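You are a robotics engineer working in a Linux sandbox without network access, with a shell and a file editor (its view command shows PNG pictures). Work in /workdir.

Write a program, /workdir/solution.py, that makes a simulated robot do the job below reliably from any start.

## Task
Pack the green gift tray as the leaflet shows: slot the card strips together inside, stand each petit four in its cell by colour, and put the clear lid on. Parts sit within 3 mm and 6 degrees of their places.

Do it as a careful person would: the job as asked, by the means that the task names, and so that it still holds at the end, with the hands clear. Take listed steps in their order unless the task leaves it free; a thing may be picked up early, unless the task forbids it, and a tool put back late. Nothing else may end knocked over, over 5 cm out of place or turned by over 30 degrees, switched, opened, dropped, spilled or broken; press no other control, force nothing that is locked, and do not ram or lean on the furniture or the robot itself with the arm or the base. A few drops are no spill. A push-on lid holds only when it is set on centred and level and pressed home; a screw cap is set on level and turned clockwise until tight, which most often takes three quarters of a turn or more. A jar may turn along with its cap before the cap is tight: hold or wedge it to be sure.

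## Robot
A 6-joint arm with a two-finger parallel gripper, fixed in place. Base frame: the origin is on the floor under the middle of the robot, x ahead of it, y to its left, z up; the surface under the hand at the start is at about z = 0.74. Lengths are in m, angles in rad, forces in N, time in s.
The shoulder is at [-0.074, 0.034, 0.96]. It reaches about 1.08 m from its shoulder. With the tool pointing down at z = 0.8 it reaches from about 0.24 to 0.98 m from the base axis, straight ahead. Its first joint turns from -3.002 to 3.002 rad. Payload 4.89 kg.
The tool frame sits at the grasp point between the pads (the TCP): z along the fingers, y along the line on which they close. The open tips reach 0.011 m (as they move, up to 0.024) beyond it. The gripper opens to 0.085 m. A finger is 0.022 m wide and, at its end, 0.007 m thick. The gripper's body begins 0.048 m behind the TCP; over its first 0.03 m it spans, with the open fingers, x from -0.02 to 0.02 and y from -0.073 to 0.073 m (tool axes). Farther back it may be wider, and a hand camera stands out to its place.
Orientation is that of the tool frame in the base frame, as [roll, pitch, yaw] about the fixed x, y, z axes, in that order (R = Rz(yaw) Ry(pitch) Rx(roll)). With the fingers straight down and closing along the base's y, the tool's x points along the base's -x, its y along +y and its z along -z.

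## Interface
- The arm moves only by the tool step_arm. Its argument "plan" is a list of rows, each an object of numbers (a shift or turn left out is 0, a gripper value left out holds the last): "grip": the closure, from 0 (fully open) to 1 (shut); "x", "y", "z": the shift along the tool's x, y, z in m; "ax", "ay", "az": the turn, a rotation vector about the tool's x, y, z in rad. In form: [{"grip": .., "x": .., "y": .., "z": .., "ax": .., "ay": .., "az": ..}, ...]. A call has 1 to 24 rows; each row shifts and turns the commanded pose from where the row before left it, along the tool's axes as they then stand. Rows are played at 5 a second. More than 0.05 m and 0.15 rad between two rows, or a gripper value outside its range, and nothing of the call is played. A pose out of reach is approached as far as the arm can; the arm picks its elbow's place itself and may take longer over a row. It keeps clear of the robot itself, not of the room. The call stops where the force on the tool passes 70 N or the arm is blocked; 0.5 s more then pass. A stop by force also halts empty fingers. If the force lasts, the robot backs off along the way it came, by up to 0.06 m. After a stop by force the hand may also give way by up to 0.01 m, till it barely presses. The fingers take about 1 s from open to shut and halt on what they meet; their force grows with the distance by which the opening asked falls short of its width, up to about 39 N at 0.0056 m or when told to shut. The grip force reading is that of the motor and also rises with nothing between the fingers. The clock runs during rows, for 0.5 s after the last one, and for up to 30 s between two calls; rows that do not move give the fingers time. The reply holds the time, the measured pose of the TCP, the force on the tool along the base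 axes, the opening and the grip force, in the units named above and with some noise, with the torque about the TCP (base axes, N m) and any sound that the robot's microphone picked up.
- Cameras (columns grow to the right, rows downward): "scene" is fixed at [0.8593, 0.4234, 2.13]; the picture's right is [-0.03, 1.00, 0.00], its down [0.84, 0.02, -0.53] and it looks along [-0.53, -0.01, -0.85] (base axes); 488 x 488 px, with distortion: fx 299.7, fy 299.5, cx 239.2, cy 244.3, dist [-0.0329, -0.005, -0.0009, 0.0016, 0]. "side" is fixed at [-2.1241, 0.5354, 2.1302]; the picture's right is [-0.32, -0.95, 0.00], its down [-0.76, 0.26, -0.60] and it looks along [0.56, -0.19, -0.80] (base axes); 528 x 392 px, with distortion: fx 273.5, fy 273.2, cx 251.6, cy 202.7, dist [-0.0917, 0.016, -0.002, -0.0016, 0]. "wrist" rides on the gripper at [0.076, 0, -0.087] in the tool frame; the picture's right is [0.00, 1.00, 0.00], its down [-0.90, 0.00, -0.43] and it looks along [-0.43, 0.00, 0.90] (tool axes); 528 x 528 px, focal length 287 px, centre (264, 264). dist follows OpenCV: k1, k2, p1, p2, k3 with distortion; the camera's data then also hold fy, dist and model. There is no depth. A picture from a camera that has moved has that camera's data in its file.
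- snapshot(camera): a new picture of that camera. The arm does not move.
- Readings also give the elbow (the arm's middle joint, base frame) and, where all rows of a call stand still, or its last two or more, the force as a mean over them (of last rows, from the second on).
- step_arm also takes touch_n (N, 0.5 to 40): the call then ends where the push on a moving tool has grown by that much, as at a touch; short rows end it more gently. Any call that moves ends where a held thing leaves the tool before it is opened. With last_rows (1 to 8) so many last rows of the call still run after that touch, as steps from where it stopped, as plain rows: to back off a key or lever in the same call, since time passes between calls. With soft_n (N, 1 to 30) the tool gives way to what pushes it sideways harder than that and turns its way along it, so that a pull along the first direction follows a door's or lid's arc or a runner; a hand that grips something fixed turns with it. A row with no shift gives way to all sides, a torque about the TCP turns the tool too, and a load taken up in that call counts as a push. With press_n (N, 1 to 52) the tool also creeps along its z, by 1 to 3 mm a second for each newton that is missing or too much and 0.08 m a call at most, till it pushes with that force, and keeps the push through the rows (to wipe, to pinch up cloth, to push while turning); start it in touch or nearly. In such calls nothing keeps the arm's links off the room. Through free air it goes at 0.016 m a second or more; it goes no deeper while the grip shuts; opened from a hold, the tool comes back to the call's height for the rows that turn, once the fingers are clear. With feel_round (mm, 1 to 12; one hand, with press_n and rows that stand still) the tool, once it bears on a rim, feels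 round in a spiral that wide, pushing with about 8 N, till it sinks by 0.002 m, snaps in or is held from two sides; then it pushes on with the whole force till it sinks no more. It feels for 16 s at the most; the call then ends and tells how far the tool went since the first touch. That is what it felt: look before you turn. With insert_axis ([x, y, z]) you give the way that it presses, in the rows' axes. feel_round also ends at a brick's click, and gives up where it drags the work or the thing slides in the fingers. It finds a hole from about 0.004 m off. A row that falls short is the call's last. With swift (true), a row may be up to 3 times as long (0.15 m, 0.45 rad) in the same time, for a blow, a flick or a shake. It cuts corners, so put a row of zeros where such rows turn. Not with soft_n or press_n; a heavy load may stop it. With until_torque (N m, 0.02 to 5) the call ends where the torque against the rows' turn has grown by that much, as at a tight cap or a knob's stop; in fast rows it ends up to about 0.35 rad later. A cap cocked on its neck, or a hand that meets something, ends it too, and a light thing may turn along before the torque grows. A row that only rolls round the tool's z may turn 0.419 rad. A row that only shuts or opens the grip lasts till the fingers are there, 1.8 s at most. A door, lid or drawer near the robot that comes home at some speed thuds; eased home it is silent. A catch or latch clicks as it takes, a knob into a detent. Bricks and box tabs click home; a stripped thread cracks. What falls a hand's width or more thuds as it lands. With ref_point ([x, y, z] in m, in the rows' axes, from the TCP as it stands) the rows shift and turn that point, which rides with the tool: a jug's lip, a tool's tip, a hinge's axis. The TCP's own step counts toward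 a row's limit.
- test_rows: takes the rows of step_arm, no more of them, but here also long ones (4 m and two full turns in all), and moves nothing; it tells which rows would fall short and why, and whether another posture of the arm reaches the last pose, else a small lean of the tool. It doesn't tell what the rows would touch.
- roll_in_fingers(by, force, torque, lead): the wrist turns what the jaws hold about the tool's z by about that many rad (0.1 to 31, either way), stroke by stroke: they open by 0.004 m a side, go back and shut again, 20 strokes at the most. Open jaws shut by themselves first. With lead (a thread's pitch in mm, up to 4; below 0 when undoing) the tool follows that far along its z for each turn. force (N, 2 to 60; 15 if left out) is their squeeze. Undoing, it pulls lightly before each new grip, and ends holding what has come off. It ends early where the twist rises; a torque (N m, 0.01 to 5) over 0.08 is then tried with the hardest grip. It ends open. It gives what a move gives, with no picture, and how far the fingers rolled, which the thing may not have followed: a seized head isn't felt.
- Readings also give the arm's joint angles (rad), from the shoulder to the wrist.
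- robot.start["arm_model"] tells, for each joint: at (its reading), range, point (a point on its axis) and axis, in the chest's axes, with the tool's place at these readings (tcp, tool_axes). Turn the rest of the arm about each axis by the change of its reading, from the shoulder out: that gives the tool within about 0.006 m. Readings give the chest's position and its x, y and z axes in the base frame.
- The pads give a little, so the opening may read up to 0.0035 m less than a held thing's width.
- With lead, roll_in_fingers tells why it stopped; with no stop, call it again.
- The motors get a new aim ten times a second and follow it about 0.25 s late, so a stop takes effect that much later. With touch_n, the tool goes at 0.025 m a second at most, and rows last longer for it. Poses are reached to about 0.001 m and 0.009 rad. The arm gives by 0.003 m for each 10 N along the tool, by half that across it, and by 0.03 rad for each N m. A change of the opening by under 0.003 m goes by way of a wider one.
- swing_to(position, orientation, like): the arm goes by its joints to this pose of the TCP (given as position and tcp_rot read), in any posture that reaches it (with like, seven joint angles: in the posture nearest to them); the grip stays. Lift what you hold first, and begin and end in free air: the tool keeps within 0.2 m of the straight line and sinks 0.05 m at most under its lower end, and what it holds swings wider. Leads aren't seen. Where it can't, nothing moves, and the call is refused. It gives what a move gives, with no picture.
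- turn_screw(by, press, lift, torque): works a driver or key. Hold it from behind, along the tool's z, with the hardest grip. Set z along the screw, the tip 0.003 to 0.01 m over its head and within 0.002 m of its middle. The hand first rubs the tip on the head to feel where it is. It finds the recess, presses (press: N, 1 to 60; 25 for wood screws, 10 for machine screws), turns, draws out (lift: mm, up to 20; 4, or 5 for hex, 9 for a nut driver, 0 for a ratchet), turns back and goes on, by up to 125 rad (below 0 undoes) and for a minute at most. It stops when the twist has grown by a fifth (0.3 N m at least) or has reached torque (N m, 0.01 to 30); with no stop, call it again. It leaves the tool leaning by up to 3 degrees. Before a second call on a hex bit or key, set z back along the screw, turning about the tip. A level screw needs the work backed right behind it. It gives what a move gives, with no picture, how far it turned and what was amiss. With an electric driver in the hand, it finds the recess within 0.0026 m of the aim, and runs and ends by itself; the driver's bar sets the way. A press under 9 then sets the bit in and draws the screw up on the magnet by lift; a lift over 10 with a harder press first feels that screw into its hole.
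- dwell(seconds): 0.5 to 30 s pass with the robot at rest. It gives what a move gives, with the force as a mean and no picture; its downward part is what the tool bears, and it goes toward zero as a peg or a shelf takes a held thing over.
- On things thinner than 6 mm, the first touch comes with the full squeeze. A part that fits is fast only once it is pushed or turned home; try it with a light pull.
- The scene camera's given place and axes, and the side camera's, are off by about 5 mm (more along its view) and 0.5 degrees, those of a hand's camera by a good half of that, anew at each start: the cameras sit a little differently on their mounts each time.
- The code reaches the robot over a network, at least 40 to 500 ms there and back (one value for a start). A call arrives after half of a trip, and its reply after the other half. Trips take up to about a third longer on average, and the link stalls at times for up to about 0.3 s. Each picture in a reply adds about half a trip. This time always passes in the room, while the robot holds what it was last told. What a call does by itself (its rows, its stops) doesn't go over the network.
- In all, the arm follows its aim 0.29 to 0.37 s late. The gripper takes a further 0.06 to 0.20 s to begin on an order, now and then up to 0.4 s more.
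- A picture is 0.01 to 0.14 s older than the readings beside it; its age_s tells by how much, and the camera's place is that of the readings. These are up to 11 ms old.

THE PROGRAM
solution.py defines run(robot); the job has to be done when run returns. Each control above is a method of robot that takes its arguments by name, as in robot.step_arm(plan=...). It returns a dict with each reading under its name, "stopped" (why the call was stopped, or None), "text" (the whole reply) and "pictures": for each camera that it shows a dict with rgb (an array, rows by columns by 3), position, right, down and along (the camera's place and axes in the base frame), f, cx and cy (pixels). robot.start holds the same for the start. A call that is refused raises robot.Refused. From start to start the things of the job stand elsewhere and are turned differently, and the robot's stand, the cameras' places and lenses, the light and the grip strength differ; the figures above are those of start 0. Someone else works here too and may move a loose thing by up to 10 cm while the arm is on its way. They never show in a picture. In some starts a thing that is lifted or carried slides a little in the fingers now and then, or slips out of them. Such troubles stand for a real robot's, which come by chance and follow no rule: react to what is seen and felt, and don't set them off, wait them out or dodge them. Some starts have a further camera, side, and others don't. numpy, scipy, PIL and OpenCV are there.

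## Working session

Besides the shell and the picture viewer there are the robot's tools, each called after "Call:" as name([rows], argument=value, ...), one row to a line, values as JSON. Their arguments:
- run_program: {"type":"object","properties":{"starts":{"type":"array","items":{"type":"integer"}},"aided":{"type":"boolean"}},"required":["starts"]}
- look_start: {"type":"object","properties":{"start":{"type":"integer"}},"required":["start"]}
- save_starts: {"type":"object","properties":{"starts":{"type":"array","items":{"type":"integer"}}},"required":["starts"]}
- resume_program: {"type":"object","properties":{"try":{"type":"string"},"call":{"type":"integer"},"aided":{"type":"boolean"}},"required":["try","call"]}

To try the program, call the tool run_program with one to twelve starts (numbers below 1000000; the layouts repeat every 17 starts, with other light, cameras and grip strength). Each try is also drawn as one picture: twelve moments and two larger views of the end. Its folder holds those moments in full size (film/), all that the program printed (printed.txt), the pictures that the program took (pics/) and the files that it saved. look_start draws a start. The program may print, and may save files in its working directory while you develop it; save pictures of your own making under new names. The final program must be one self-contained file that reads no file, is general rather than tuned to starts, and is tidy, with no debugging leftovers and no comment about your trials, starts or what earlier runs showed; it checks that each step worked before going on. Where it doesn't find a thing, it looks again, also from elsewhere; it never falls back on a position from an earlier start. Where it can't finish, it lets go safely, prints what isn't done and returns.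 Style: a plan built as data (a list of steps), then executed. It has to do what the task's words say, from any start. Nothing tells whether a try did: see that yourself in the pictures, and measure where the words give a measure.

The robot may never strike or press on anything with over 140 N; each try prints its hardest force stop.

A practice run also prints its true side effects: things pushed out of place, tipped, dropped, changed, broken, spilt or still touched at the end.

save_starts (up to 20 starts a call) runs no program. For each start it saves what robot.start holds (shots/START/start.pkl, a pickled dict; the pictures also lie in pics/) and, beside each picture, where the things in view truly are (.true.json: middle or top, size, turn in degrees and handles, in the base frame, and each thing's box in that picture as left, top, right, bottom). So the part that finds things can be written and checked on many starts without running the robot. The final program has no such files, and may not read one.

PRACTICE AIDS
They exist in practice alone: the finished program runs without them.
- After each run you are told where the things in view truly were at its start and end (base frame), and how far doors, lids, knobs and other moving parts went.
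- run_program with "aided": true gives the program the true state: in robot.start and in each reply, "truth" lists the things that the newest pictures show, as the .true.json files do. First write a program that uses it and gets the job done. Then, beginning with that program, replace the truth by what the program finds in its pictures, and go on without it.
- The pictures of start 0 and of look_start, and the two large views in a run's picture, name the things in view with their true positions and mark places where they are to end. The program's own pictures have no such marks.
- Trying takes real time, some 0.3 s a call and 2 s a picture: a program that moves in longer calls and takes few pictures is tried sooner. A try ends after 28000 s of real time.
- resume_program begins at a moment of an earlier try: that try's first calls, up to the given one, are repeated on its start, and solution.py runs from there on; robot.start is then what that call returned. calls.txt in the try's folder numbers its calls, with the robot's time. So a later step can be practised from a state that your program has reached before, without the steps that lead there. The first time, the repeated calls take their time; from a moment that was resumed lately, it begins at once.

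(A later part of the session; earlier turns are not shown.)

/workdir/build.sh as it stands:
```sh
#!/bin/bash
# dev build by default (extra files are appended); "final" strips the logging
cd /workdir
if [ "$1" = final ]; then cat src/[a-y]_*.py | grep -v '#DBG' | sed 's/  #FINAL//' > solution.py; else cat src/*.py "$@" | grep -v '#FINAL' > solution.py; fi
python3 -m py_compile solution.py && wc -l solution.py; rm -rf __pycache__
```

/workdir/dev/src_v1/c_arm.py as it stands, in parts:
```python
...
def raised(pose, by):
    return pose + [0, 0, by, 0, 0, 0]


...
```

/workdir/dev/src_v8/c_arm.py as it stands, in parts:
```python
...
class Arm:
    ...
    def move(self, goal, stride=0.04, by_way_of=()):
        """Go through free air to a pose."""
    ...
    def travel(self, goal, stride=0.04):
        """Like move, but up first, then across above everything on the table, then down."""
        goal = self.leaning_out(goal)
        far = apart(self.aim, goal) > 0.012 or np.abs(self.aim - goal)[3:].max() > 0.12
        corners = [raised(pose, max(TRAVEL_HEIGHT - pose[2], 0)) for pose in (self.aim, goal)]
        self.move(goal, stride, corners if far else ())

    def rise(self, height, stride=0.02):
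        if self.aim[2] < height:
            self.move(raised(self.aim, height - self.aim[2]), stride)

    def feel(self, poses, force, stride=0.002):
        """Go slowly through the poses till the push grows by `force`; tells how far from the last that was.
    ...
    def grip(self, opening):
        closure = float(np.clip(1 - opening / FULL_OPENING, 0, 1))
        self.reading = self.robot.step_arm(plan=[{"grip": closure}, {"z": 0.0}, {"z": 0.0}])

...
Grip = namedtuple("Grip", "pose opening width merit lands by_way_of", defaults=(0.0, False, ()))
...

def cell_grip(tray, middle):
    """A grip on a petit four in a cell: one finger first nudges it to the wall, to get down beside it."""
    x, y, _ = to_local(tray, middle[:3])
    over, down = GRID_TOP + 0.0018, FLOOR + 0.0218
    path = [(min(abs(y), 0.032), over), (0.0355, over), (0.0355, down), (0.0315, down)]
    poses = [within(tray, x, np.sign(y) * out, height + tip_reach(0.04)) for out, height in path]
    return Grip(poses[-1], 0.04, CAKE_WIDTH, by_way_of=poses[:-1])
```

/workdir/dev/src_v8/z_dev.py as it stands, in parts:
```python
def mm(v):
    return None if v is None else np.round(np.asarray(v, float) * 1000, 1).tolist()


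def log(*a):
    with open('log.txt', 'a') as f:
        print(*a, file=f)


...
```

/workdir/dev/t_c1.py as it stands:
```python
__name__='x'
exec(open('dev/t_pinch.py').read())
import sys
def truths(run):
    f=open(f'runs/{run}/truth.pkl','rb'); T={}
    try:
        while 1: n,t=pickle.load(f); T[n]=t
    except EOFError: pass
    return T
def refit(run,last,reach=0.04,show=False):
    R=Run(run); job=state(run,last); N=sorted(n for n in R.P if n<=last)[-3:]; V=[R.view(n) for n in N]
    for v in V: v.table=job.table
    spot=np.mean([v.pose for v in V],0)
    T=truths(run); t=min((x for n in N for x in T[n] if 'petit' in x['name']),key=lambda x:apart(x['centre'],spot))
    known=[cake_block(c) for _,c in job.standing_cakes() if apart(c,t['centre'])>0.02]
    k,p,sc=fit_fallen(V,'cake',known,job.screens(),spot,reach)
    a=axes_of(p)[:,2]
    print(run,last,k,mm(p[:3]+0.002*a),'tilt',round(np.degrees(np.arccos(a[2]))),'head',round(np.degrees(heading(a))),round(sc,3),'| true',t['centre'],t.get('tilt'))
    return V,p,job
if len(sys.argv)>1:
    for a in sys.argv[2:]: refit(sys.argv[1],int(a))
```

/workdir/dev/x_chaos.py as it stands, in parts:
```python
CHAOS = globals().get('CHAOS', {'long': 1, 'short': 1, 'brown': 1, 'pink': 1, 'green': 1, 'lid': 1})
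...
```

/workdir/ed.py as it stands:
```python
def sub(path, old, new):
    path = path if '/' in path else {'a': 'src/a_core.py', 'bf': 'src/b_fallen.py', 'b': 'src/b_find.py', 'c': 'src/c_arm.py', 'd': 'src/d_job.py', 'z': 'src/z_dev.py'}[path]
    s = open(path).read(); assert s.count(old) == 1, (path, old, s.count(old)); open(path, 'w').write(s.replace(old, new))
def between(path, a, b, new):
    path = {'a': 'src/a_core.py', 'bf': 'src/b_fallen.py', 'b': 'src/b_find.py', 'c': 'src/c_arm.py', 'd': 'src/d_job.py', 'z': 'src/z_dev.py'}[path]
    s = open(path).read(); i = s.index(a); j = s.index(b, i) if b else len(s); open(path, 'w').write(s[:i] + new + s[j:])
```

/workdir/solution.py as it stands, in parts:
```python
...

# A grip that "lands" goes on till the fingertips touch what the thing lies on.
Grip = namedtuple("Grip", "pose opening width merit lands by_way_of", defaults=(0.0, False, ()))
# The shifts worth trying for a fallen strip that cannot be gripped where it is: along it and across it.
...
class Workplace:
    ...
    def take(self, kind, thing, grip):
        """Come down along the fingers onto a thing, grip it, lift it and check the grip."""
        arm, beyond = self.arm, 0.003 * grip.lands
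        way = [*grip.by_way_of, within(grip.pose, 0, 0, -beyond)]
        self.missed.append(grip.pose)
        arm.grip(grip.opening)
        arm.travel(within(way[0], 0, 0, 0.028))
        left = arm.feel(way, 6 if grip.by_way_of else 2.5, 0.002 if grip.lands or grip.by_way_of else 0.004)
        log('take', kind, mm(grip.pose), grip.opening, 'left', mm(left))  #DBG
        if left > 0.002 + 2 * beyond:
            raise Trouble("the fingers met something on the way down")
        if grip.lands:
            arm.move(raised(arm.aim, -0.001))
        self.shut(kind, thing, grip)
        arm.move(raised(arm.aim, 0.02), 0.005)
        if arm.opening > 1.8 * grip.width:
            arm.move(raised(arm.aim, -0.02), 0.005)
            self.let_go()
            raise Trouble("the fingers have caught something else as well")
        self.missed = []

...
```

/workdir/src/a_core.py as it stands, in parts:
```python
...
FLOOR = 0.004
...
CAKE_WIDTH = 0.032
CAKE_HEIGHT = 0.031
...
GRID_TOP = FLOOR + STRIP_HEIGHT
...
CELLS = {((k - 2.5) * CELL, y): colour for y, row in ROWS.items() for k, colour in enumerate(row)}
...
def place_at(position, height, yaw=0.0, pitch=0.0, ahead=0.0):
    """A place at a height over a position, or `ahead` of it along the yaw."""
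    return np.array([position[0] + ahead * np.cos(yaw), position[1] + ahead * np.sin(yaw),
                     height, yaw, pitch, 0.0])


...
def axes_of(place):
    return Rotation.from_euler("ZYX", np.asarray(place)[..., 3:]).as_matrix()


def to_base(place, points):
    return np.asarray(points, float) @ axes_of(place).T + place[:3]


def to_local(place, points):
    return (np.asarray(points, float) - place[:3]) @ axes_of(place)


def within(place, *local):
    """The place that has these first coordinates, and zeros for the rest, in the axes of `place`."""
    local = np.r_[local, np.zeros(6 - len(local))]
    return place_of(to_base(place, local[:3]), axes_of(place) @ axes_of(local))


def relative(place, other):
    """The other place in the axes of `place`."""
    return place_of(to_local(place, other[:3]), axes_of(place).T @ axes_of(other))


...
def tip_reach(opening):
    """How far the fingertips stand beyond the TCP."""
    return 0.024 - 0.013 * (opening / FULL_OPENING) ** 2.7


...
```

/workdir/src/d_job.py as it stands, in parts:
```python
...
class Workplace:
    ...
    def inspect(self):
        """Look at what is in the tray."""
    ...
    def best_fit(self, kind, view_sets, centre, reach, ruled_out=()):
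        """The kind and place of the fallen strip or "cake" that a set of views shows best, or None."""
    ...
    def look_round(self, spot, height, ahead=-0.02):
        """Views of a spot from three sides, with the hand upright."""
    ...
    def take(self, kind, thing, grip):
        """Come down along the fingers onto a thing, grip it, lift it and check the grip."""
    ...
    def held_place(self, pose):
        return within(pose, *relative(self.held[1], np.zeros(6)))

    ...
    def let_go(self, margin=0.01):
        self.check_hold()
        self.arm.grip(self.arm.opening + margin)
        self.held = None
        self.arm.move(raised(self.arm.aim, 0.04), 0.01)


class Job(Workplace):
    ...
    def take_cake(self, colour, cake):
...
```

```bash
cd /workdir && cat > cs.sh <<'E'
#!/bin/bash
awk '/^  #[0-9]+ /{split($1,a,"#"); n=a[2]} /^====|^TROUBLE|^CHAOS|^take|^lower|^inspect|^fit [13]|^in hand/{ if (n>='$2' && n<='$3') print n, $0}' runs/$1/log.txt | sed -E 's/inspect \[[^]]*\]/insp/; s/\(([0-9]), ([01])\): /\1\2:/g; s/[(){}'"'"']//g; s/, /,/g' | cut -c1-${4:-200}
E
chmod +x cs.sh; ./cs.sh 048_start12 1100 1285
```

```text
1100 in hand 1 [-0.1,-0.0,0.1,0.0,-1.3,-0.0] 1.0
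1102 lower 0.0 drop 4.5
1106 insp 01:g,[0.8,0.7],11:p,[0.1,1.0],31:g,[0.5,-0.3],41:p,[0.8,0.5],51:b,[0.4,1.1],00:b,[-0.9,1.8],10:p,[-0.9,1.2],20:g,[-0.4,0.6],30:b,[-7.5,3.6],40:p,[5.8,0.0],50:g,[0.5,-1.3]
1106 ==== stand a brown petit four at -120,-24 mm
1117 take brown [241.1,545.1,788.1,-732.5,0.0,0.0] 0.04 left 0.0
1121 in hand 1 [0.4,0.1,-0.7,-0.0,-38.8,0.0] 1.0
1123 lower 0.0 drop 9.1
1127 insp 01:g,[0.8,0.6],11:p,[0.1,1.0],31:g,[0.5,-0.4],41:p,[0.7,0.4],51:b,[0.3,1.0],00:b,[-0.5,2.8],10:p,[-0.9,1.3],20:g,[-0.4,0.6],30:b,[-7.5,3.6],40:p,[5.8,-0.1],50:g,[0.4,-1.3]
1127 ==== stand a brown petit four at -120,-24 mm
1137 take brown [242.3,545.7,788.1,-736.8,0.0,0.0] 0.04 left 6.4
1137 TROUBLE the fingers met something on the way down
1137 ==== tidy
1140 insp 01:g,[0.9,0.7],11:p,[0.2,1.1],31:g,[0.6,-0.2],41:p,[0.9,0.6],51:b,[0.4,1.2],00:b,[-0.0,-6.9],10:p,[-0.7,1.3],20:g,[-0.2,0.8],30:b,[-7.3,3.8],40:p,[5.9,0.2],50:g,[0.5,-1.0]
1140 ==== stand a brown petit four at -120,-24 mm
1151 take brown [242.6,545.3,788.1,-737.0,0.0,0.0] 0.04 left 0.0
1155 in hand 1 [1.1,0.1,-2.1,0.1,-53.0,-0.0] 0.9861111111111112
1157 lower 0.0 drop 6.4
1161 insp 01:g,[0.8,0.5],11:p,[0.1,0.9],31:g,[0.5,-0.3],41:p,[0.8,0.6],51:b,[0.4,1.2],00:b,[-0.4,-1.0],10:p,[-0.8,1.2],20:g,[-0.3,0.6],30:b,[-7.4,3.6],40:p,[5.9,0.1],50:g,[0.5,-1.1]
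1161 ==== stand a brown petit four at -24,24 mm
1169 take brown [596.3,329.7,800.2,551.2,0.0,0.0] 0.044 left 0.0
1173 in hand 1 [0.4,0.1,-0.8,0.0,-46.2,-0.0] 1.0
1173 CHAOS drop brown row 3 of 7
1176 TROUBLE stopped: the held thing left the tool
1176 ==== tidy
1178 insp 01:g,[0.8,0.9],11:p,[0.1,1.2],21:b,[-4.5,2.0],31:g,[0.5,-0.2],41:p,[0.8,0.6],51:b,[0.4,1.2],00:b,[-0.5,-0.8],10:p,[-0.9,1.4],20:g,[-0.4,0.7],30:b,[-7.5,3.7],40:p,[5.8,0.1],50:g,[0.5,-1.1]
1182 insp 01:g,[0.8,0.7],11:p,[0.1,1.1],21:b,[-4.4,1.9],31:g,[0.5,-0.3],41:p,[0.7,0.6],51:b,[0.2,1.1],00:b,[-0.4,-0.9],10:p,[-0.8,1.3],20:g,[-0.4,0.7],30:b,[-7.5,3.7],40:p,[5.8,0.1],50:g,[0.4,-1.1]
1182 ==== stand a brown petit four at 24,-24 mm
1192 take brown [343.5,453.5,788.1,-736.2,0.0,0.0] 0.04 left 5.7
1192 TROUBLE the fingers met something on the way down
1192 ==== tidy
1195 insp 01:g,[0.8,0.6],11:p,[0.2,1.0],21:b,[-4.4,1.8],31:g,[0.5,-0.3],41:p,[0.8,0.5],51:b,[0.3,1.1],00:b,[-0.3,-0.9],10:p,[-0.8,1.3],20:g,[-0.3,0.6],30:b,[-7.9,-5.4],40:p,[5.9,0.1],50:g,[0.5,-1.1]
1195 ==== stand a pink petit four at 72,-24 mm
1205 take pink [389.3,412.3,788.1,-736.6,0.0,0.0] 0.04 left 6.5
1205 TROUBLE the fingers met something on the way down
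1205 ==== tidy
1208 insp 01:g,[0.8,0.7],11:p,[0.1,1.1],21:b,[-4.4,1.8],31:g,[0.5,-0.4],41:p,[0.7,0.5],51:b,[0.2,1.0],00:b,[-0.5,-0.9],10:p,[-0.9,1.3],20:g,[-0.4,0.6],30:b,[-7.9,-5.4],40:p,[5.6,-4.6],50:g,[0.4,-1.3]
1208 ==== stand a brown petit four at -24,24 mm
1218 take brown [352.6,530.3,788.1,-735.4,0.0,0.0] 0.04 left 9.8
1218 TROUBLE the fingers met something on the way down
1218 ==== tidy
1221 insp 01:g,[0.7,0.6],11:p,[0.1,1.0],21:b,[-4.8,5.1],31:g,[0.5,-0.3],41:p,[0.8,0.5],51:b,[0.5,1.1],00:b,[-0.5,-1.0],10:p,[-0.9,1.2],20:g,[-0.4,0.6],30:b,[-7.8,-5.4],40:p,[5.7,-4.5],50:g,[0.6,-1.2]
1221 ==== stand a brown petit four at 24,-24 mm
1239 fit 3 brown [343.0,455.7,758.1] [-134.0,-2.0,-4.0] up [0.08,-0.03,1.0] 0.04513812711141109
1246 fit 3 brown [343.4,455.2,759.4] [77.0,1.0,4.0] up [0.07,-0.01,1.0] 0.06295164337313193
1252 take brown [342.7,454.3,788.1,-736.7,0.0,0.0] 0.04 left 0.0
1262 insp 01:g,[0.6,0.6],11:p,[0.0,1.0],21:b,[-4.8,5.1],31:g,[0.4,-0.3],41:p,[0.7,0.5],51:b,[0.3,1.1],00:b,[-0.5,-1.0],10:p,[-1.0,1.2],20:g,[-0.5,0.6],40:p,[5.6,-4.5],50:g,[0.4,-1.2]
1262 ==== stand a pink petit four at 72,-24 mm
1273 take pink [390.4,414.3,788.1,-729.6,0.0,0.0] 0.04 left 0.0
1277 in hand 1 [-0.2,-0.0,0.3,-0.0,10.1,-0.0] 0.9857142857142858
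1279 lower 0.0 drop 6.8
1283 insp 01:g,[0.7,0.8],11:p,[0.1,1.1],21:b,[-4.8,5.1],31:g,[0.5,-0.3],41:p,[0.8,0.5],51:b,[0.4,1.1],00:b,[-0.5,-0.8],10:p,[-0.9,1.3],20:g,[-0.4,0.7],40:p,[-1.4,0.2],50:g,[0.5,-1.3]
```

```bash
cd /workdir && ./cs.sh 048_start12 800 1040 130 | grep -v insp; python3 dev/t_takes.py 048_start12 | cut -c1-220
```

```text
805 take green [223.0,689.5,789.7,1338.6,0.0,0.0] 0.044 left 0.0
807 CHAOS drop green row 11 of 14
809 TROUBLE stopped: the held thing left the tool
809 ==== tidy
831 fit 3 green [323.7,477.8,761.7] [13.0,-10.0,74.0] up [0.16,-0.95,0.28] 0.08253541765915766
838 fit 3 green [324.1,480.1,760.6] [6.0,36.0,83.0] up [0.18,-0.98,0.09] 0.0859621054785194
844 take green [321.5,477.3,788.1,-743.8,0.0,0.0] 0.04 left 0.0
846 TROUBLE stopped in row 6: the held thing left the tool; the commanded pose is now the measured one
846 ==== tidy
869 fit 3 green [323.3,474.2,760.1] [47.0,-7.0,85.0] up [0.72,-0.69,0.08] 0.08213398483163824
876 fit 3 green [323.1,474.7,759.1] [47.0,-15.0,88.0] up [0.72,-0.69,0.03] 0.0846750693501307
882 take green [321.5,473.0,788.1,-731.2,0.0,0.0] 0.04 left 0.0
885 TROUBLE stopped in row 1: the held thing left the tool; the commanded pose is now the measured one
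885 ==== tidy
908 fit 3 green [318.1,472.6,759.9] [48.0,-8.0,90.0] up [0.75,-0.66,0.0] 0.09682817964639057
915 fit 3 green [318.4,473.2,759.3] [49.0,5.0,90.0] up [0.76,-0.65,-0.0] 0.09325400393363985
921 take green [319.3,474.1,788.1,-731.2,0.0,0.0] 0.04 left 0.0
923 TROUBLE stopped in row 6: the held thing left the tool; the commanded pose is now the measured one
923 ==== tidy
946 fit 3 green [318.9,472.9,760.2] [53.0,-20.0,85.0] up [0.77,-0.63,0.08] 0.09311529425518647
953 fit 3 green [319.4,474.1,758.9] [47.0,-2.0,89.0] up [0.73,-0.68,0.02] 0.09178098826523216
959 take green [319.4,474.1,788.1,-730.2,0.0,0.0] 0.04 left 0.0
961 TROUBLE stopped in row 5: the held thing left the tool; the commanded pose is now the measured one
961 ==== tidy
984 fit 3 green [318.5,473.7,759.6] [50.0,-5.0,86.0] up [0.76,-0.65,0.07] 0.09185079780597105
991 fit 3 green [319.3,474.0,759.2] [50.0,-27.0,85.0] up [0.73,-0.67,0.08] 0.09200655770077383
997 take green [319.4,474.1,788.1,-729.9,0.0,0.0] 0.04 left 0.0
1013 fit 3 green [484.5,210.6,768.2] [-133.0,-4.0,90.0] up [-0.73,0.68,-0.0] 0.13105905846804308
1017 take green [473.7,220.7,781.4,2391.6,960.0,0.0] 0.046 left 0.0
1028 ==== stand a brown petit four at 120,24 mm
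1039 take brown [464.2,430.0,788.1,-731.9,0.0,0.0] 0.04 left 0.0
12 532 green true [-73, 24, 21] 0 fit [-82, 4, 26] tips [-82, 32, 25] [0, 0, 0] 0.04 left 30.7 [(-96, 1), (-48, 1)] ['the fingers met someth', '0.0399', '0.0399']
12 597 green true [-91, 0, 48] 0 fit [-81, 4, 28] tips [-81, 4, 39] [69, 0, 0] 0.043 left 0.0 [(-96, 1), (-48, 1)] ['0.032', '0.032', '0.032', '0.032']
12 844 green true [-73, -24, 21] 0 fit [-15, -28, 21] tips [-15, -31, 25] [0, 0, 0] 0.04 left 0.0 [(-47, 1), (0, 13)] ['0.027', '0.0002', 'stopped in row 6: the ', '0.0002']
12 882 green true [-73, -25, 21] 0 fit [-12, -29, 19] tips [-12, -32, 25] [1, 0, 0] 0.04 left 0.0 [(-47, 1), (1, 15)] ['0.0289', '0.0', '0.0', 'stopped in row 1: the ']
12 921 green true [-73, -24, 21] 0 fit [-15, -32, 19] tips [-15, -31, 25] [0, 0, 0] 0.04 left 0.0 [(-47, 1), (1, 14)] ['0.0288', '0.0003', 'stopped in row 6: the ', '0.0003']
12 959 green true [-72, -23, 21] 0 fit [-14, -31, 19] tips [-14, -31, 25] [0, 0, 0] 0.04 left 0.0 [(-47, 1), (1, 14)] ['0.0276', '0.0001', 'stopped in row 5: the ', '0.0001']
12 997 green true [-72, -23, 21] 0 fit [-15, -31, 19] tips [-15, -31, 25] [0, 0, 0] 0.04 left 0.0 [(-47, 1), (1, 14)] ['0.0291', '0.029', '0.029', '0.029']
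12 1252 brown true [25, 24, 21] 0 fit [16, -30, 19] tips [16, -31, 25] [0, 0, 0] 0.04 left 0.0 [(-1, -2), (48, 0)] ['0.0314', '0.0314', '0.0314', '0.0314']
```

```bash
cd /workdir && python3 - <<'E'
from ed import *
s=open('src/c_arm.py').read()
i=s.index('def cell_grip')
s=s[:i]+'''def cell_grip(tray, middle):
    """A grip on a petit four in a cell: one finger first nudges it to the wall, to get down beside it.

    If it lies so that it could roll out of the fingers, the hand then tips to bring that finger lower.
    """
    x, y, _ = to_local(tray, middle[:3])
    rolls = abs(axes_of(relative(tray, middle))[0, 2]) > 0.8
    over, down = GRID_TOP + 0.0016, FLOOR + 0.0218
    path = [(min(abs(y), 0.032), over, 0), (0.04 if rolls else 0.0365, over, 0), (0.0328, over, 0), (0.0328, down, 0),
            (0.0335, down - 0.003, 0.2) if rolls else (0.0318, down, 0)]
    poses = [within(within(tray, x, np.sign(y) * out, height, 0, 0, np.sign(y) * tilt), 0, 0, tip_reach(0.04))
             for out, height, tilt in path]
    return Grip(poses[-1], 0.04, CAKE_WIDTH, by_way_of=poses[:-1])
'''
open('src/c_arm.py','w').write(s)
E
cat > dev/x_exp2.py <<'E'
def STOP(job): return True
def PRELUDE(job):
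    arm = job.arm; r = arm.robot
    job.inspect()
    cells = sorted(CELLS)
    rng = np.random.default_rng(0)
    for cell in (cells[2], cells[7], cells[8]):
        try:
            middle = within(job.tray, *cell, FLOOR + CAKE_HEIGHT)
            log('EXP start', mm(cell))
            job.take_cake(CELLS[cell], within(middle, *job.cells[cell][1]))
            arm.rise(0.85)
            pose = place_at((0, 0), 0, job.tray[3], 1.15)
            pose[:3] = within(job.tray, *cell, 0.046)[:3] - within(job.held_place(pose), 0, 0, -CAKE_HEIGHT / 2)[:3]
            arm.travel(raised(pose, 0.03), 0.03); arm.feel([pose], 2, 0.003); job.let_go()
        except Trouble as e:
            log('EXP TROUBLE', e); job.held = None; arm.rise(0.85); continue
        for rep in range(4):
            try:
                job.inspect(); job.cells.pop(cell, None)
                arm.grip(0.085)
                spot = within(job.tray, *cell, 0.02)
                kind, middle = job.best_fit('cake', [job.look_round(spot, 0.85)], spot, 0.04)
                log('EXP at', mm(to_local(job.tray, middle[:3])[:2] - cell), axes_of(relative(job.tray, middle))[:, 2].round(2))
                job.take(kind, within(middle, 0, 0, CAKE_HEIGHT / 2), cell_grip(job.tray, middle))
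                p0 = arm.aim.copy()
                arm.move(raised(arm.aim, 0.06), 0.03); arm.move(p0, 0.03)
                log('EXP held', arm.opening)
                back = to_base(job.tray, (cell[0] + rng.uniform(-0.005, 0.005), cell[1] + np.sign(cell[1]) * 0.004, 0))
                goal = arm.aim.copy(); goal[:2] += back[:2] - within(job.held_place(arm.aim), 0, 0, -CAKE_HEIGHT / 2)[:2]
                arm.move(goal, 0.01); arm.feel([raised(goal, -0.011)], 2); job.let_go(0.006)
            except Trouble as e:
                log('EXP TROUBLE', e); job.held = None; arm.rise(0.85)
    job.inspect()
E
./rs.py 046_start37 379 && ./build.sh dev/resume.py dev/x_exp2.py
```

```text
2007 solution.py
```

Call:
resume_program(try="046_start37", call=379, aided=true)

```text
start 37: the program ran to its end; ended at 1441 s after 334 calls; force stops 0; side effects: none; picture: runs/049_start37/film.png
truly, at the start (base frame, m): green gift tray middle [0.417, 0.418, 0.752], turned -43.0 degrees; long card strip middle [0.675, 0.165, 0.759], turned 57.0 degrees; short card strip middle [0.532, 0.174, 0.759], turned 57.0 degrees; short card strip middle [0.566, 0.152, 0.759], turned 57.0 degrees; short card strip middle [0.599, 0.131, 0.759], turned 57.0 degrees; short card strip middle [0.609, 0.292, 0.759], turned 57.0 degrees; short card strip middle [0.642, 0.27, 0.759], turned 57.0 degrees; brown chocolate petit four middle [0.081, 0.576, 0.761], turned -45.0 degrees; pink raspberry petit four middle [0.073, 0.491, 0.757], turned 73.0 degrees; green pistachio petit four middle [0.123, 0.446, 0.757], turned -60.0 degrees; brown chocolate petit four middle [0.068, 0.701, 0.757], turned 101.0 degrees; pink raspberry petit four middle [0.166, 0.576, 0.761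], turned -45.0 degrees; green pistachio petit four middle [0.18, 0.509, 0.761], turned 167.0 degrees; green pistachio petit four middle [0.251, 0.576, 0.761], turned -45.0 degrees; pink raspberry petit four middle [0.209, 0.619, 0.761], turned -45.0 degrees; brown chocolate petit four middle [0.166, 0.661, 0.761], turned -45.0 degrees
truly, at the end (base frame, m): green gift tray middle [0.422, 0.418, 0.752], turned -42.0 degrees; long card strip middle [0.423, 0.417, 0.757], turned -42.0 degrees; short card strip middle [0.352, 0.482, 0.757], turned 39.0 degrees; short card strip middle [0.387, 0.45, 0.757], turned 52.0 degrees; short card strip middle [0.423, 0.417, 0.757], turned 51.0 degrees; short card strip middle [0.458, 0.385, 0.757], turned 43.0 degrees; short card strip middle [0.494, 0.353, 0.757], turned 56.0 degrees; brown chocolate petit four middle [0.421, 0.451, 0.761], turned -88.0 degrees; pink raspberry petit four middle [0.385, 0.484, 0.761], turned 33.0 degrees; green pistachio petit four middle [0.35, 0.516, 0.761], turned -92.0 degrees; brown chocolate petit four middle [0.317, 0.481, 0.761], turned 63.0 degrees; pink raspberry petit four middle [0.491, 0.386, 0.761], turned -78.0 degrees; green pistachio petit four middle [0.452, 0.418, 0.761], turned 124.0 degrees; green pistachio petit four middle [0.388, 0.416, 0.761], turned -68.0 degrees; pink raspberry petit four middle [0.347, 0.449, 0.761], turned -71.0 degrees; brown chocolate petit four middle [0.527, 0.354, 0.761], turned -80.0 degrees
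```

```bash
cd /workdir && grep -E "EXP|^take |TROUBLE|CRASH|^inspect" runs/049_start37/log.txt | cut -c1-100; tail -3 runs/049_start37/printed.txt
```

```text
inspect [-1.0, 1.3, 4.3, 1.5, -2.5, -8.0] {(0, 1): ('g', [0.2, -0.5]), (1, 1): ('p', [-1.0, -0.3]), 
EXP start [-72.0, -24.2]
take pink [347.1, 444.1, 788.1, -739.0, 0.0, 0.0] 0.04 left 0.0
inspect [-1.5, -105.0, 70.9, 0.7, -1.2, -7.6] {(0, 1): ('g', [0.3, -0.5]), (1, 1): ('p', [-1.1, -0.3
EXP at [-9.8, -2.7] [0.01 0.   1.  ]
take pink [340.3, 450.1, 788.1, -738.9, 0.0, 0.0] 0.04 left 0.0
EXP held 0.032
inspect [-0.8, -187.2, 73.4, 1.6, -1.0, -10.5] {(0, 1): ('g', [0.0, -0.3]), (1, 1): ('p', [-0.5, -0.
EXP at [-2.5, -2.8] [0. 0. 1.]
take pink [345.7, 445.0, 788.1, -738.5, 0.0, 0.0] 0.04 left 0.0
EXP held 0.0318
inspect [-0.6, -186.8, 75.0, 0.2, -1.5, -10.0] {(0, 1): ('g', [0.1, -0.3]), (1, 1): ('p', [-0.4, -0.
EXP at [-1.9, -2.2] [ 0. -0.  1.]
take pink [345.6, 444.4, 788.1, -736.3, 0.0, 0.0] 0.04 left 0.0
EXP held 0.032
inspect [-1.5, -187.3, 70.2, -1.4, -2.6, -11.4] {(0, 1): ('g', [0.1, -0.2]), (1, 1): ('p', [-0.4, -0
EXP at [-4.2, -4.5] [-0.    0.01  1.  ]
take pink [343.7, 445.5, 788.1, -734.2, 0.0, 0.0] 0.04 left 0.0
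EXP held 0.032
EXP start [24.0, 24.2]
take green [460.7, 425.6, 788.1, -734.2, 0.0, 0.0] 0.04 left 0.0
inspect [0.0, -186.4, 73.8, 54.5, -3.9, -9.8] {(0, 1): ('g', [0.3, -0.6]), (1, 1): ('p', [-0.3, -0.5
EXP at [-9.8, -1.6] [0.18 0.1  0.98]
take green [453.4, 431.9, 788.1, -735.1, 0.0, 0.0] 0.04 left 0.0
EXP held 0.0319
inspect [0.1, -185.7, 74.4, 52.8, -1.6, -9.1] {(0, 1): ('g', [0.2, -0.5]), (1, 1): ('p', [-0.4, -0.4
EXP at [-1.6, -1.6] [-0.6  -0.44  0.67]
take green [459.4, 426.8, 788.1, -734.4, 0.0, 0.0] 0.04 left 0.0
EXP held 0.0324
inspect [0.2, -184.6, 73.6, 53.4, -76.7, -8.4] {(0, 1): ('g', [0.1, -0.6]), (1, 1): ('p', [-0.5, -0.
EXP at [1.4, -0.2] [-0.   -1.    0.03]
take green [462.0, 424.9, 788.1, -735.1, 0.0, 0.0] 0.04 left 0.0
EXP held 0.033
inspect [-0.3, -183.8, 75.7, 52.6, -72.8, -9.3] {(0, 1): ('g', [0.2, -0.6]), (1, 1): ('p', [-0.5, -0
EXP at [7.1, -0.3] [ 0.04 -0.46 -0.89]
take green [466.2, 421.5, 788.1, -733.0, 0.0, 0.0] 0.04 left 0.0
EXP held 0.0328
EXP start [72.0, -24.2]
take pink [454.7, 346.2, 788.1, -733.0, 0.0, 0.0] 0.04 left 0.0
inspect [-0.1, -184.6, 73.7, 52.8, -78.8, 214.7] {(0, 1): ('g', [0.3, -0.5]), (1, 1): ('p', [-0.4, -
EXP at [9.1, -3.5] [1.   0.04 0.03]
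take pink [462.9, 342.6, 784.7, -734.6, 0.0, -200.0] 0.04 left 4.3
EXP TROUBLE the fingers met something on the way down
inspect [0.8, -184.1, 75.3, 52.8, -79.2, 211.0] {(0, 1): ('g', [0.2, -0.6]), (1, 1): ('p', [-0.4, -0
EXP at [9.3, -6.2] [1.   0.04 0.03]
take pink [463.0, 342.5, 784.7, -734.7, 0.0, -200.0] 0.04 left 0.0
EXP held 0.0311
inspect [1.1, -146.6, 72.4, 53.4, -73.0, 143.8] {(0, 1): ('g', [0.2, -0.5]), (1, 1): ('p', [-0.4, -0
EXP at [-2.7, 0.0] [ 1.   -0.01 -0.  ]
take pink [453.8, 349.6, 784.7, -739.2, 0.0, -200.0] 0.04 left 3.6
EXP TROUBLE the fingers met something on the way down
inspect [-0.8, -148.0, 69.9, 51.6, -75.1, 142.8] {(0, 1): ('g', [0.1, -0.5]), (1, 1): ('p', [-0.4, -
EXP at [-2.6, -5.7] [1.   0.01 0.  ]
take pink [454.1, 349.6, 784.7, -738.1, 0.0, -200.0] 0.04 left 2.6
EXP TROUBLE the fingers met something on the way down
inspect [-0.7, -148.0, 74.1, 51.9, -77.0, 142.9] {(0, 1): ('g', [0.1, -0.5]), (1, 1): ('p', [-0.5, -
```

```bash
cd /workdir && grep -B5 -E "^take .*-200.0\]" runs/049_start37/log.txt | cut -c1-150
```

```text
  #646 t1286.0 n15 {'touch_n': 6} [463.2, 342.9, 793.2] [-3.14, -0.002, 2.403] F [-0.6, 0.2, 0.2] T [-0.01, -0.01, 0.02] w 0.0397 0.1 
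  #647 t1288.1 n7 {'touch_n': 6} [457.1, 334.7, 793.0] [-3.14, -0.002, 2.403] F [-0.5, 0.1, -0.5] T [0.02, -0.05, 0.01] w 0.0397 0.1 
  #648 t1289.6 n4 {'touch_n': 6} [460.6, 340.3, 793.4] [-3.14, -0.002, 2.403] F [0.6, -0.5, -0.6] T [-0.02, 0.05, 0.01] w 0.0397 0.1 
  #649 t1291.0 n3 {'touch_n': 6} [460.4, 340.3, 788.0] [-3.14, -0.002, 2.403] F [-0.3, 1.0, 0.2] T [0.0, 0.01, -0.02] w 0.0397 0.1 
  #650 t1292.3 n10 {'touch_n': 6} [461.2, 340.2, 787.0] [-3.113, -0.002, 2.403] F [0.0, -0.8, -0.4] T [-0.02, -0.01, 0.01] w 0.0397 0.0 stopped in row
take pink [462.9, 342.6, 784.7, -734.6, 0.0, -200.0] 0.04 left 4.3
--
  #664 t1329.0 n5 {'touch_n': 6} [456.6, 333.6, 793.7] [3.136, -0.002, 2.396] F [-0.7, 0.5, 0.7] T [-0.01, 0.02, 0.0] w 0.0402 0.1 
  #665 t1330.5 n4 {'touch_n': 6} [461.3, 339.9, 792.9] [3.136, -0.002, 2.396] F [-0.2, 0.3, 0.5] T [0.02, 0.01, 0.05] w 0.0402 0.0 
  #666 t1331.8 n3 {'touch_n': 6} [459.9, 338.7, 786.9] [3.138, -0.002, 2.396] F [0.4, 0.0, 1.1] T [-0.02, 0.02, 0.02] w 0.0402 0.2 
  #667 t1334.7 n11 {'touch_n': 6} [464.0, 342.0, 783.3] [-2.944, 0.0, 2.396] F [0.2, 0.0, -0.7] T [-0.03, -0.01, -0.01] w 0.0402 0.2 
  feel [1.0, -0.5, -1.4, -10.9, -0.0, 2.4]
take pink [463.0, 342.5, 784.7, -734.7, 0.0, -200.0] 0.04 left 0.0
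--
  #687 t1383.0 n15 {'touch_n': 6} [457.9, 352.7, 793.5] [3.14, -0.002, 2.398] F [-0.4, -0.9, 0.4] T [0.01, -0.03, -0.01] w 0.04 0.1 
  #688 t1385.3 n8 {'touch_n': 6} [446.3, 341.4, 793.5] [3.136, -0.002, 2.398] F [1.0, -0.2, 1.0] T [0.05, -0.08, 0.01] w 0.0404 0.7 
  #689 t1386.9 n4 {'touch_n': 6} [451.2, 346.1, 792.9] [3.14, -0.002, 2.398] F [-0.3, 0.4, 0.8] T [-0.01, 0.0, 0.0] w 0.0398 0.1 
  #690 t1388.2 n3 {'touch_n': 6} [451.9, 347.2, 787.2] [3.14, -0.002, 2.398] F [0.1, 0.3, -0.1] T [-0.01, -0.01, 0.0] w 0.0398 0.0 
  #691 t1390.0 n11 {'touch_n': 6} [452.7, 348.0, 788.0] [-3.082, 0.002, 2.399] F [-0.4, 0.7, 2.3] T [0.05, 0.03, 0.03] w 0.0402 0.3 stopped in row 6: 
take pink [453.8, 349.6, 784.7, -739.2, 0.0, -200.0] 0.04 left 3.6
--
  #704 t1425.0 n15 {'touch_n': 6} [454.1, 349.5, 794.2] [-3.14, 0.003, 2.398] F [0.2, -0.1, 0.1] T [-0.03, 0.02, -0.02] w 0.0402 0.0 
  #705 t1426.9 n6 {'touch_n': 6} [447.3, 342.3, 794.2] [-3.14, 0.003, 2.398] F [0.1, -0.2, 0.4] T [-0.02, 0.02, 0.02] w 0.0402 0.1 
  #706 t1428.4 n4 {'touch_n': 6} [452.0, 346.7, 794.1] [-3.14, 0.003, 2.398] F [-0.7, -0.3, 0.4] T [-0.01, 0.0, -0.01] w 0.0402 0.0 
  #707 t1429.8 n3 {'touch_n': 6} [452.0, 346.8, 788.3] [-3.14, 0.003, 2.398] F [-0.8, -0.1, -0.4] T [0.03, 0.01, 0.02] w 0.0402 0.1 
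  #708 t1432.0 n11 {'touch_n': 6} [454.0, 348.3, 789.4] [-3.042, 0.002, 2.396] F [-0.5, 0.3, 0.2] T [0.03, -0.04, 0.01] w 0.0402 0.1 stopped in row 8:
take pink [454.1, 349.6, 784.7, -738.1, 0.0, -200.0] 0.04 left 2.6
```

```bash
cd /workdir && python3 - <<'E'
from ed import *
sub('c', """    path = [(min(abs(y), 0.032), over, 0), (0.04 if rolls else 0.0365, over, 0), (0.0328, over, 0), (0.0328, down, 0),
            (0.0335, down - 0.003, 0.2) if rolls else (0.0318, down, 0)]
""", """    path = [(min(abs(y), 0.032), over, 0), (0.04 if rolls else 0.0365, over, 0), (0.0328, over, 0), (0.0328, down, 0)]
    path += [(0.037, down, 0), (0.033, down, 0), (0.033, down - 0.003, 0.2)] if rolls else [(0.0318, down, 0)]
""")
sub('c', "    return Grip(poses[-1], 0.04, CAKE_WIDTH, by_way_of=poses[:-1])", "    return Grip(poses[-1], 0.04, CAKE_WIDTH, by_way_of=poses[:-1], slack=0.0055 if rolls else 0.002)")
sub('c', '''# A grip that "lands" goes on till the fingertips touch what the thing lies on.
Grip = namedtuple("Grip", "pose opening width merit lands by_way_of", defaults=(0.0, False, ()))''',
'''# A grip that "lands" goes on till the fingertips touch what the thing lies on. It may stop short by its "slack".
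Grip = namedtuple("Grip", "pose opening width merit lands by_way_of slack", defaults=(0.0, False, (), 0.002))''')
sub('d', "        if left > 0.002 + 2 * beyond:", "        if left > grip.slack + 2 * beyond:")
E
./build.sh final; awk 'length>120{print FILENAME": "FNR": "length}' solution.py; ls runs/046_start37 runs/046_start37/film; cat dev/t_off.py; head -5 runs/046_start37/calls.txt; tail -3 runs/046_start37/calls.txt; ls runs/046_start37/pics | tail -5
```

```text
1873 solution.py
runs/046_start37:
calls.txt
film
film.png
log.txt
pics
printed.txt
solution.py
start.pkl
states.pkl
truth.pkl

runs/046_start37/film:
00_0s.png
01_28s.png
02_66s.png
03_91s.png
04_134s.png
05_168s.png
06_238s.png
07_298s.png
08_413s.png
09_512s.png
10_669s.png
11_739s.png
import re,sys,numpy as np
for run in sys.argv[1:]:
    L=open(f'runs/{run}/log.txt').read().replace('np.float64','').split('\n'); n=0; last=None; out=[]; cells={}
    for l in L:
        m=re.match(r'  #(\d+) ',l)
        if m: n=int(m.group(1))
        if l.startswith('====') and 'petit' in l:
            x,y=map(int,re.findall(r'-?\d+',l)); cell=(round(x/48+2.5),int(y>0)); col=l.split()[3][0]
        if l.startswith('lower '): last=(n,cell,col,l.split()[1],l.split()[3])
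        if l.startswith('  level'): lev=l[8:40]
        if l.startswith('inspect') and last:
            cells=eval(l[l.index('{'):]); print(run[4:],last,cells.get(last[1]),lev); last=None
1 1.3 s step_arm
2 2.6 s step_arm
3 6.4 s step_arm
4 6.5 s snapshot
5 9.3 s step_arm
406 736.3 s snapshot
407 737.9 s step_arm
408 739.4 s step_arm
444_wrist.png
454_wrist.json
454_wrist.png
456_wrist.json
456_wrist.png
```

Call:
run_program(starts=[100,103,104,112])

```text
start 100: the program ran to its end; ended at 831 s after 431 calls; force stops 0; side effects: none; picture: runs/050_start100/film.png
truly, at the start (base frame, m): green gift tray middle [0.567, 0.143, 0.752], turned -88.0 degrees; long card strip middle [0.495, -0.207, 0.759], turned -11.0 degrees; short card strip middle [0.45, -0.071, 0.759], turned -11.0 degrees; short card strip middle [0.443, -0.11, 0.759], turned -11.0 degrees; short card strip middle [0.435, -0.149, 0.759], turned -11.0 degrees; short card strip middle [0.588, -0.097, 0.759], turned -11.0 degrees; short card strip middle [0.58, -0.137, 0.759], turned -11.0 degrees; brown chocolate petit four middle [0.44, 0.646, 0.757], turned 1.0 degrees; pink raspberry petit four middle [0.362, 0.472, 0.757], turned 58.0 degrees; green pistachio petit four middle [0.333, 0.385, 0.757], turned 94.0 degrees; brown chocolate petit four middle [0.475, 0.522, 0.761], turned 73.0 degrees; pink raspberry petit four middle [0.455, 0.441, 0.761], turned -98.0 degrees; green pistachio petit four middle [0.463, 0.388, 0.761], turned -102.0 degrees; green pistachio petit four middle [0.522, 0.375, 0.761], turned -102.0 degrees; pink raspberry petit four middle [0.534, 0.434, 0.761], turned -102.0 degrees; brown chocolate petit four middle [0.547, 0.493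, 0.761], turned -102.0 degrees
truly, at the end (base frame, m): green gift tray middle [0.651, 0.15, 0.752], turned -89.0 degrees; long card strip middle [0.651, 0.15, 0.757], turned -89.0 degrees; short card strip middle [0.649, 0.246, 0.757], turned 1.0 degrees; short card strip middle [0.65, 0.198, 0.757], turned 1.0 degrees; short card strip middle [0.651, 0.15, 0.757], turned 1.0 degrees; short card strip middle [0.652, 0.103, 0.757], turned 0.0 degrees; short card strip middle [0.652, 0.054, 0.757], turned 0.0 degrees; brown chocolate petit four middle [0.625, 0.269, 0.761], turned -58.0 degrees; pink raspberry petit four middle [0.674, 0.223, 0.761], turned 2.0 degrees; green pistachio petit four middle [0.674, 0.27, 0.761], turned 45.0 degrees; brown chocolate petit four middle [0.675, 0.174, 0.761], turned 19.0 degrees; pink raspberry petit four middle [0.676, 0.078, 0.761], turned -145.0 degrees; green pistachio petit four middle [0.676, 0.127, 0.761], turned -144.0 degrees; green pistachio petit four middle [0.626, 0.174, 0.761], turned -135.0 degrees; pink raspberry petit four middle [0.626, 0.222, 0.761], turned -142.0 degrees; brown chocolate petit four middle [0.677, 0.03, 0.761], turned -146.0 degrees

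start 103: the program ran to its end; ended at 1322 s after 621 calls; force stops 0; side effects: none; picture: runs/050_start103/film.png
truly, at the start (base frame, m): green gift tray middle [0.523, 0.598, 0.752], turned -49.0 degrees; long card strip middle [0.706, 0.298, 0.759], turned 45.0 degrees; short card strip middle [0.568, 0.337, 0.759], turned 45.0 degrees; short card strip middle [0.596, 0.309, 0.759], turned 45.0 degrees; short card strip middle [0.624, 0.281, 0.759], turned 45.0 degrees; short card strip middle [0.667, 0.436, 0.759], turned 45.0 degrees; short card strip middle [0.695, 0.408, 0.759], turned 45.0 degrees; brown chocolate petit four middle [0.074, 0.787, 0.757], turned 41.0 degrees; pink raspberry petit four middle [0.094, 0.674, 0.757], turned -118.0 degrees; green pistachio petit four middle [0.176, 0.563, 0.757], turned -84.0 degrees; brown chocolate petit four middle [0.18, 0.77, 0.761], turned -68.0 degrees; pink raspberry petit four middle [0.231, 0.696, 0.761], turned 171.0 degrees; green pistachio petit four middle [0.299, 0.669, 0.761], turned 77.0 degrees; green pistachio petit four middle [0.322, 0.718, 0.761], turned -45.0 degrees; pink raspberry petit four middle [0.279, 0.76, 0.761], turned -45.0 degrees; brown chocolate petit four middle [0.239, 0.817, 0.761], turned -133.0 degrees
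truly, at the end (base frame, m): green gift tray middle [0.533, 0.598, 0.752], turned -49.0 degrees; long card strip middle [0.533, 0.598, 0.757], turned 131.0 degrees; short card strip middle [0.47, 0.671, 0.757], turned 41.0 degrees; short card strip middle [0.533, 0.598, 0.757], turned 41.0 degrees; short card strip middle [0.564, 0.562, 0.757], turned 40.0 degrees; short card strip middle [0.501, 0.635, 0.757], turned 41.0 degrees; short card strip middle [0.595, 0.526, 0.757], turned 40.0 degrees; brown chocolate petit four middle [0.63, 0.524, 0.761], turned -4.0 degrees; pink raspberry petit four middle [0.505, 0.668, 0.761], turned -164.0 degrees; green pistachio petit four middle [0.473, 0.705, 0.761], turned -125.0 degrees; brown chocolate petit four middle [0.536, 0.633, 0.761], turned -16.0 degrees; pink raspberry petit four middle [0.597, 0.559, 0.761], turned 136.0 degrees; green pistachio petit four middle [0.567, 0.595, 0.761], turned 50.0 degrees; green pistachio petit four middle [0.498, 0.6, 0.761], turned -73.0 degrees; pink raspberry petit four middle [0.466, 0.636, 0.761], turned -78.0 degrees; brown chocolate petit four middle [0.436, 0.673, 0.761], turned -81.0 degrees

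start 104: the program ran to its end; ended at 2027 s after 971 calls; force stops 0; side effects: none; picture: runs/050_start104/film.png
truly, at the start (base frame, m): green gift tray middle [0.544, 0.58, 0.752], turned -63.0 degrees; long card strip middle [0.752, 0.293, 0.759], turned 53.0 degrees; short card strip middle [0.61, 0.312, 0.759], turned 53.0 degrees; short card strip middle [0.642, 0.288, 0.759], turned 53.0 degrees; short card strip middle [0.674, 0.264, 0.759], turned 53.0 degrees; short card strip middle [0.694, 0.424, 0.759], turned 53.0 degrees; short card strip middle [0.726, 0.4, 0.759], turned 53.0 degrees; brown chocolate petit four middle [0.033, 0.747, 0.757], turned -119.0 degrees; pink raspberry petit four middle [0.136, 0.651, 0.757], turned -118.0 degrees; green pistachio petit four middle [0.237, 0.633, 0.761], turned -45.0 degrees; brown chocolate petit four middle [0.194, 0.76, 0.761], turned -45.0 degrees; pink raspberry petit four middle [0.237, 0.718, 0.761], turned -45.0 degrees; green pistachio petit four middle [0.279, 0.675, 0.761], turned -45.0 degrees; green pistachio petit four middle [0.322, 0.718, 0.761], turned -45.0 degrees; pink raspberry petit four middle [0.279, 0.76, 0.761], turned -45.0 degrees; brown chocolate petit four middle [0.121, 0.946, 0.757], turned -17.0 degrees
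truly, at the end (base frame, m): green gift tray middle [0.555, 0.579, 0.752], turned -63.0 degrees; long card strip middle [0.555, 0.578, 0.757], turned -63.0 degrees; short card strip middle [0.512, 0.664, 0.757], turned 28.0 degrees; short card strip middle [0.533, 0.621, 0.757], turned 27.0 degrees; short card strip middle [0.576, 0.535, 0.757], turned 26.0 degrees; short card strip middle [0.598, 0.492, 0.757], turned 26.0 degrees; short card strip middle [0.555, 0.578, 0.757], turned 27.0 degrees; brown chocolate petit four middle [0.566, 0.61, 0.761], turned 176.0 degrees; pink raspberry petit four middle [0.545, 0.652, 0.761], turned -172.0 degrees; green pistachio petit four middle [0.523, 0.696, 0.761], turned -93.0 degrees; brown chocolate petit four middle [0.632, 0.482, 0.761], turned -100.0 degrees; pink raspberry petit four middle [0.609, 0.524, 0.761], turned -94.0 degrees; green pistachio petit four middle [0.587, 0.567, 0.761], turned -79.0 degrees; green pistachio petit four middle [0.523, 0.588, 0.761], turned -87.0 degrees; pink raspberry petit four middle [0.501, 0.631, 0.761], turned -92.0 degrees; brown chocolate petit four middle [0.545, 0.547, 0.761], turned -78.0 degrees
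Not done: put the lid on

start 112: the program ran to its end; ended at 976 s after 501 calls; force stops 0; side effects: none; picture: runs/050_start112/film.png
truly, at the start (base frame, m): green gift tray middle [0.335, 0.556, 0.752], turned -55.0 degrees; long card strip middle [0.522, 0.251, 0.759], turned 40.0 degrees; short card strip middle [0.388, 0.302, 0.759], turned 40.0 degrees; short card strip middle [0.414, 0.271, 0.759], turned 40.0 degrees; short card strip middle [0.44, 0.24, 0.759], turned 40.0 degrees; short card strip middle [0.496, 0.392, 0.759], turned 40.0 degrees; short card strip middle [0.521, 0.361, 0.759], turned 40.0 degrees; brown chocolate petit four middle [-0.025, 0.682, 0.761], turned -45.0 degrees; pink raspberry petit four middle [0.004, 0.552, 0.757], turned 7.0 degrees; green pistachio petit four middle [0.054, 0.524, 0.757], turned -128.0 degrees; brown chocolate petit four middle [0.018, 0.725, 0.761], turned -45.0 degrees; pink raspberry petit four middle [0.06, 0.682, 0.761], turned -45.0 degrees; green pistachio petit four middle [0.103, 0.64, 0.761], turned -45.0 degrees; green pistachio petit four middle [0.145, 0.682, 0.761], turned -45.0 degrees; pink raspberry petit four middle [0.103, 0.725, 0.761], turned -45.0 degrees; brown chocolate petit four middle [-0.032, 0.963, 0.757], turned -146.0 degrees
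truly, at the end (base frame, m): green gift tray middle [0.337, 0.561, 0.752], turned -54.0 degrees; long card strip middle [0.337, 0.561, 0.757], turned -54.0 degrees; short card strip middle [0.309, 0.6, 0.757], turned 36.0 degrees; short card strip middle [0.281, 0.638, 0.757], turned 36.0 degrees; short card strip middle [0.365, 0.522, 0.757], turned 36.0 degrees; short card strip middle [0.394, 0.483, 0.757], turned 35.0 degrees; brown chocolate petit four middle [0.344, 0.595, 0.761], turned -104.0 degrees; pink raspberry petit four middle [0.314, 0.633, 0.761], turned -52.0 degrees; green pistachio petit four middle [0.287, 0.673, 0.761], turned 176.0 degrees; brown chocolate petit four middle [0.428, 0.479, 0.761], turned -101.0 degrees; pink raspberry petit four middle [0.399, 0.517, 0.761], turned -99.0 degrees; green pistachio petit four middle [0.37, 0.557, 0.761], turned -99.0 degrees; green pistachio petit four middle [0.306, 0.566, 0.761], turned -10.0 degrees; pink raspberry petit four middle [0.275, 0.605, 0.761], turned -99.0 degrees; brown chocolate petit four middle [0.333, 0.527, 0.761], turned -116.0 degrees; green pistachio petit four middle [0.389, 0.45, 0.761], turned -90.0 degrees
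```

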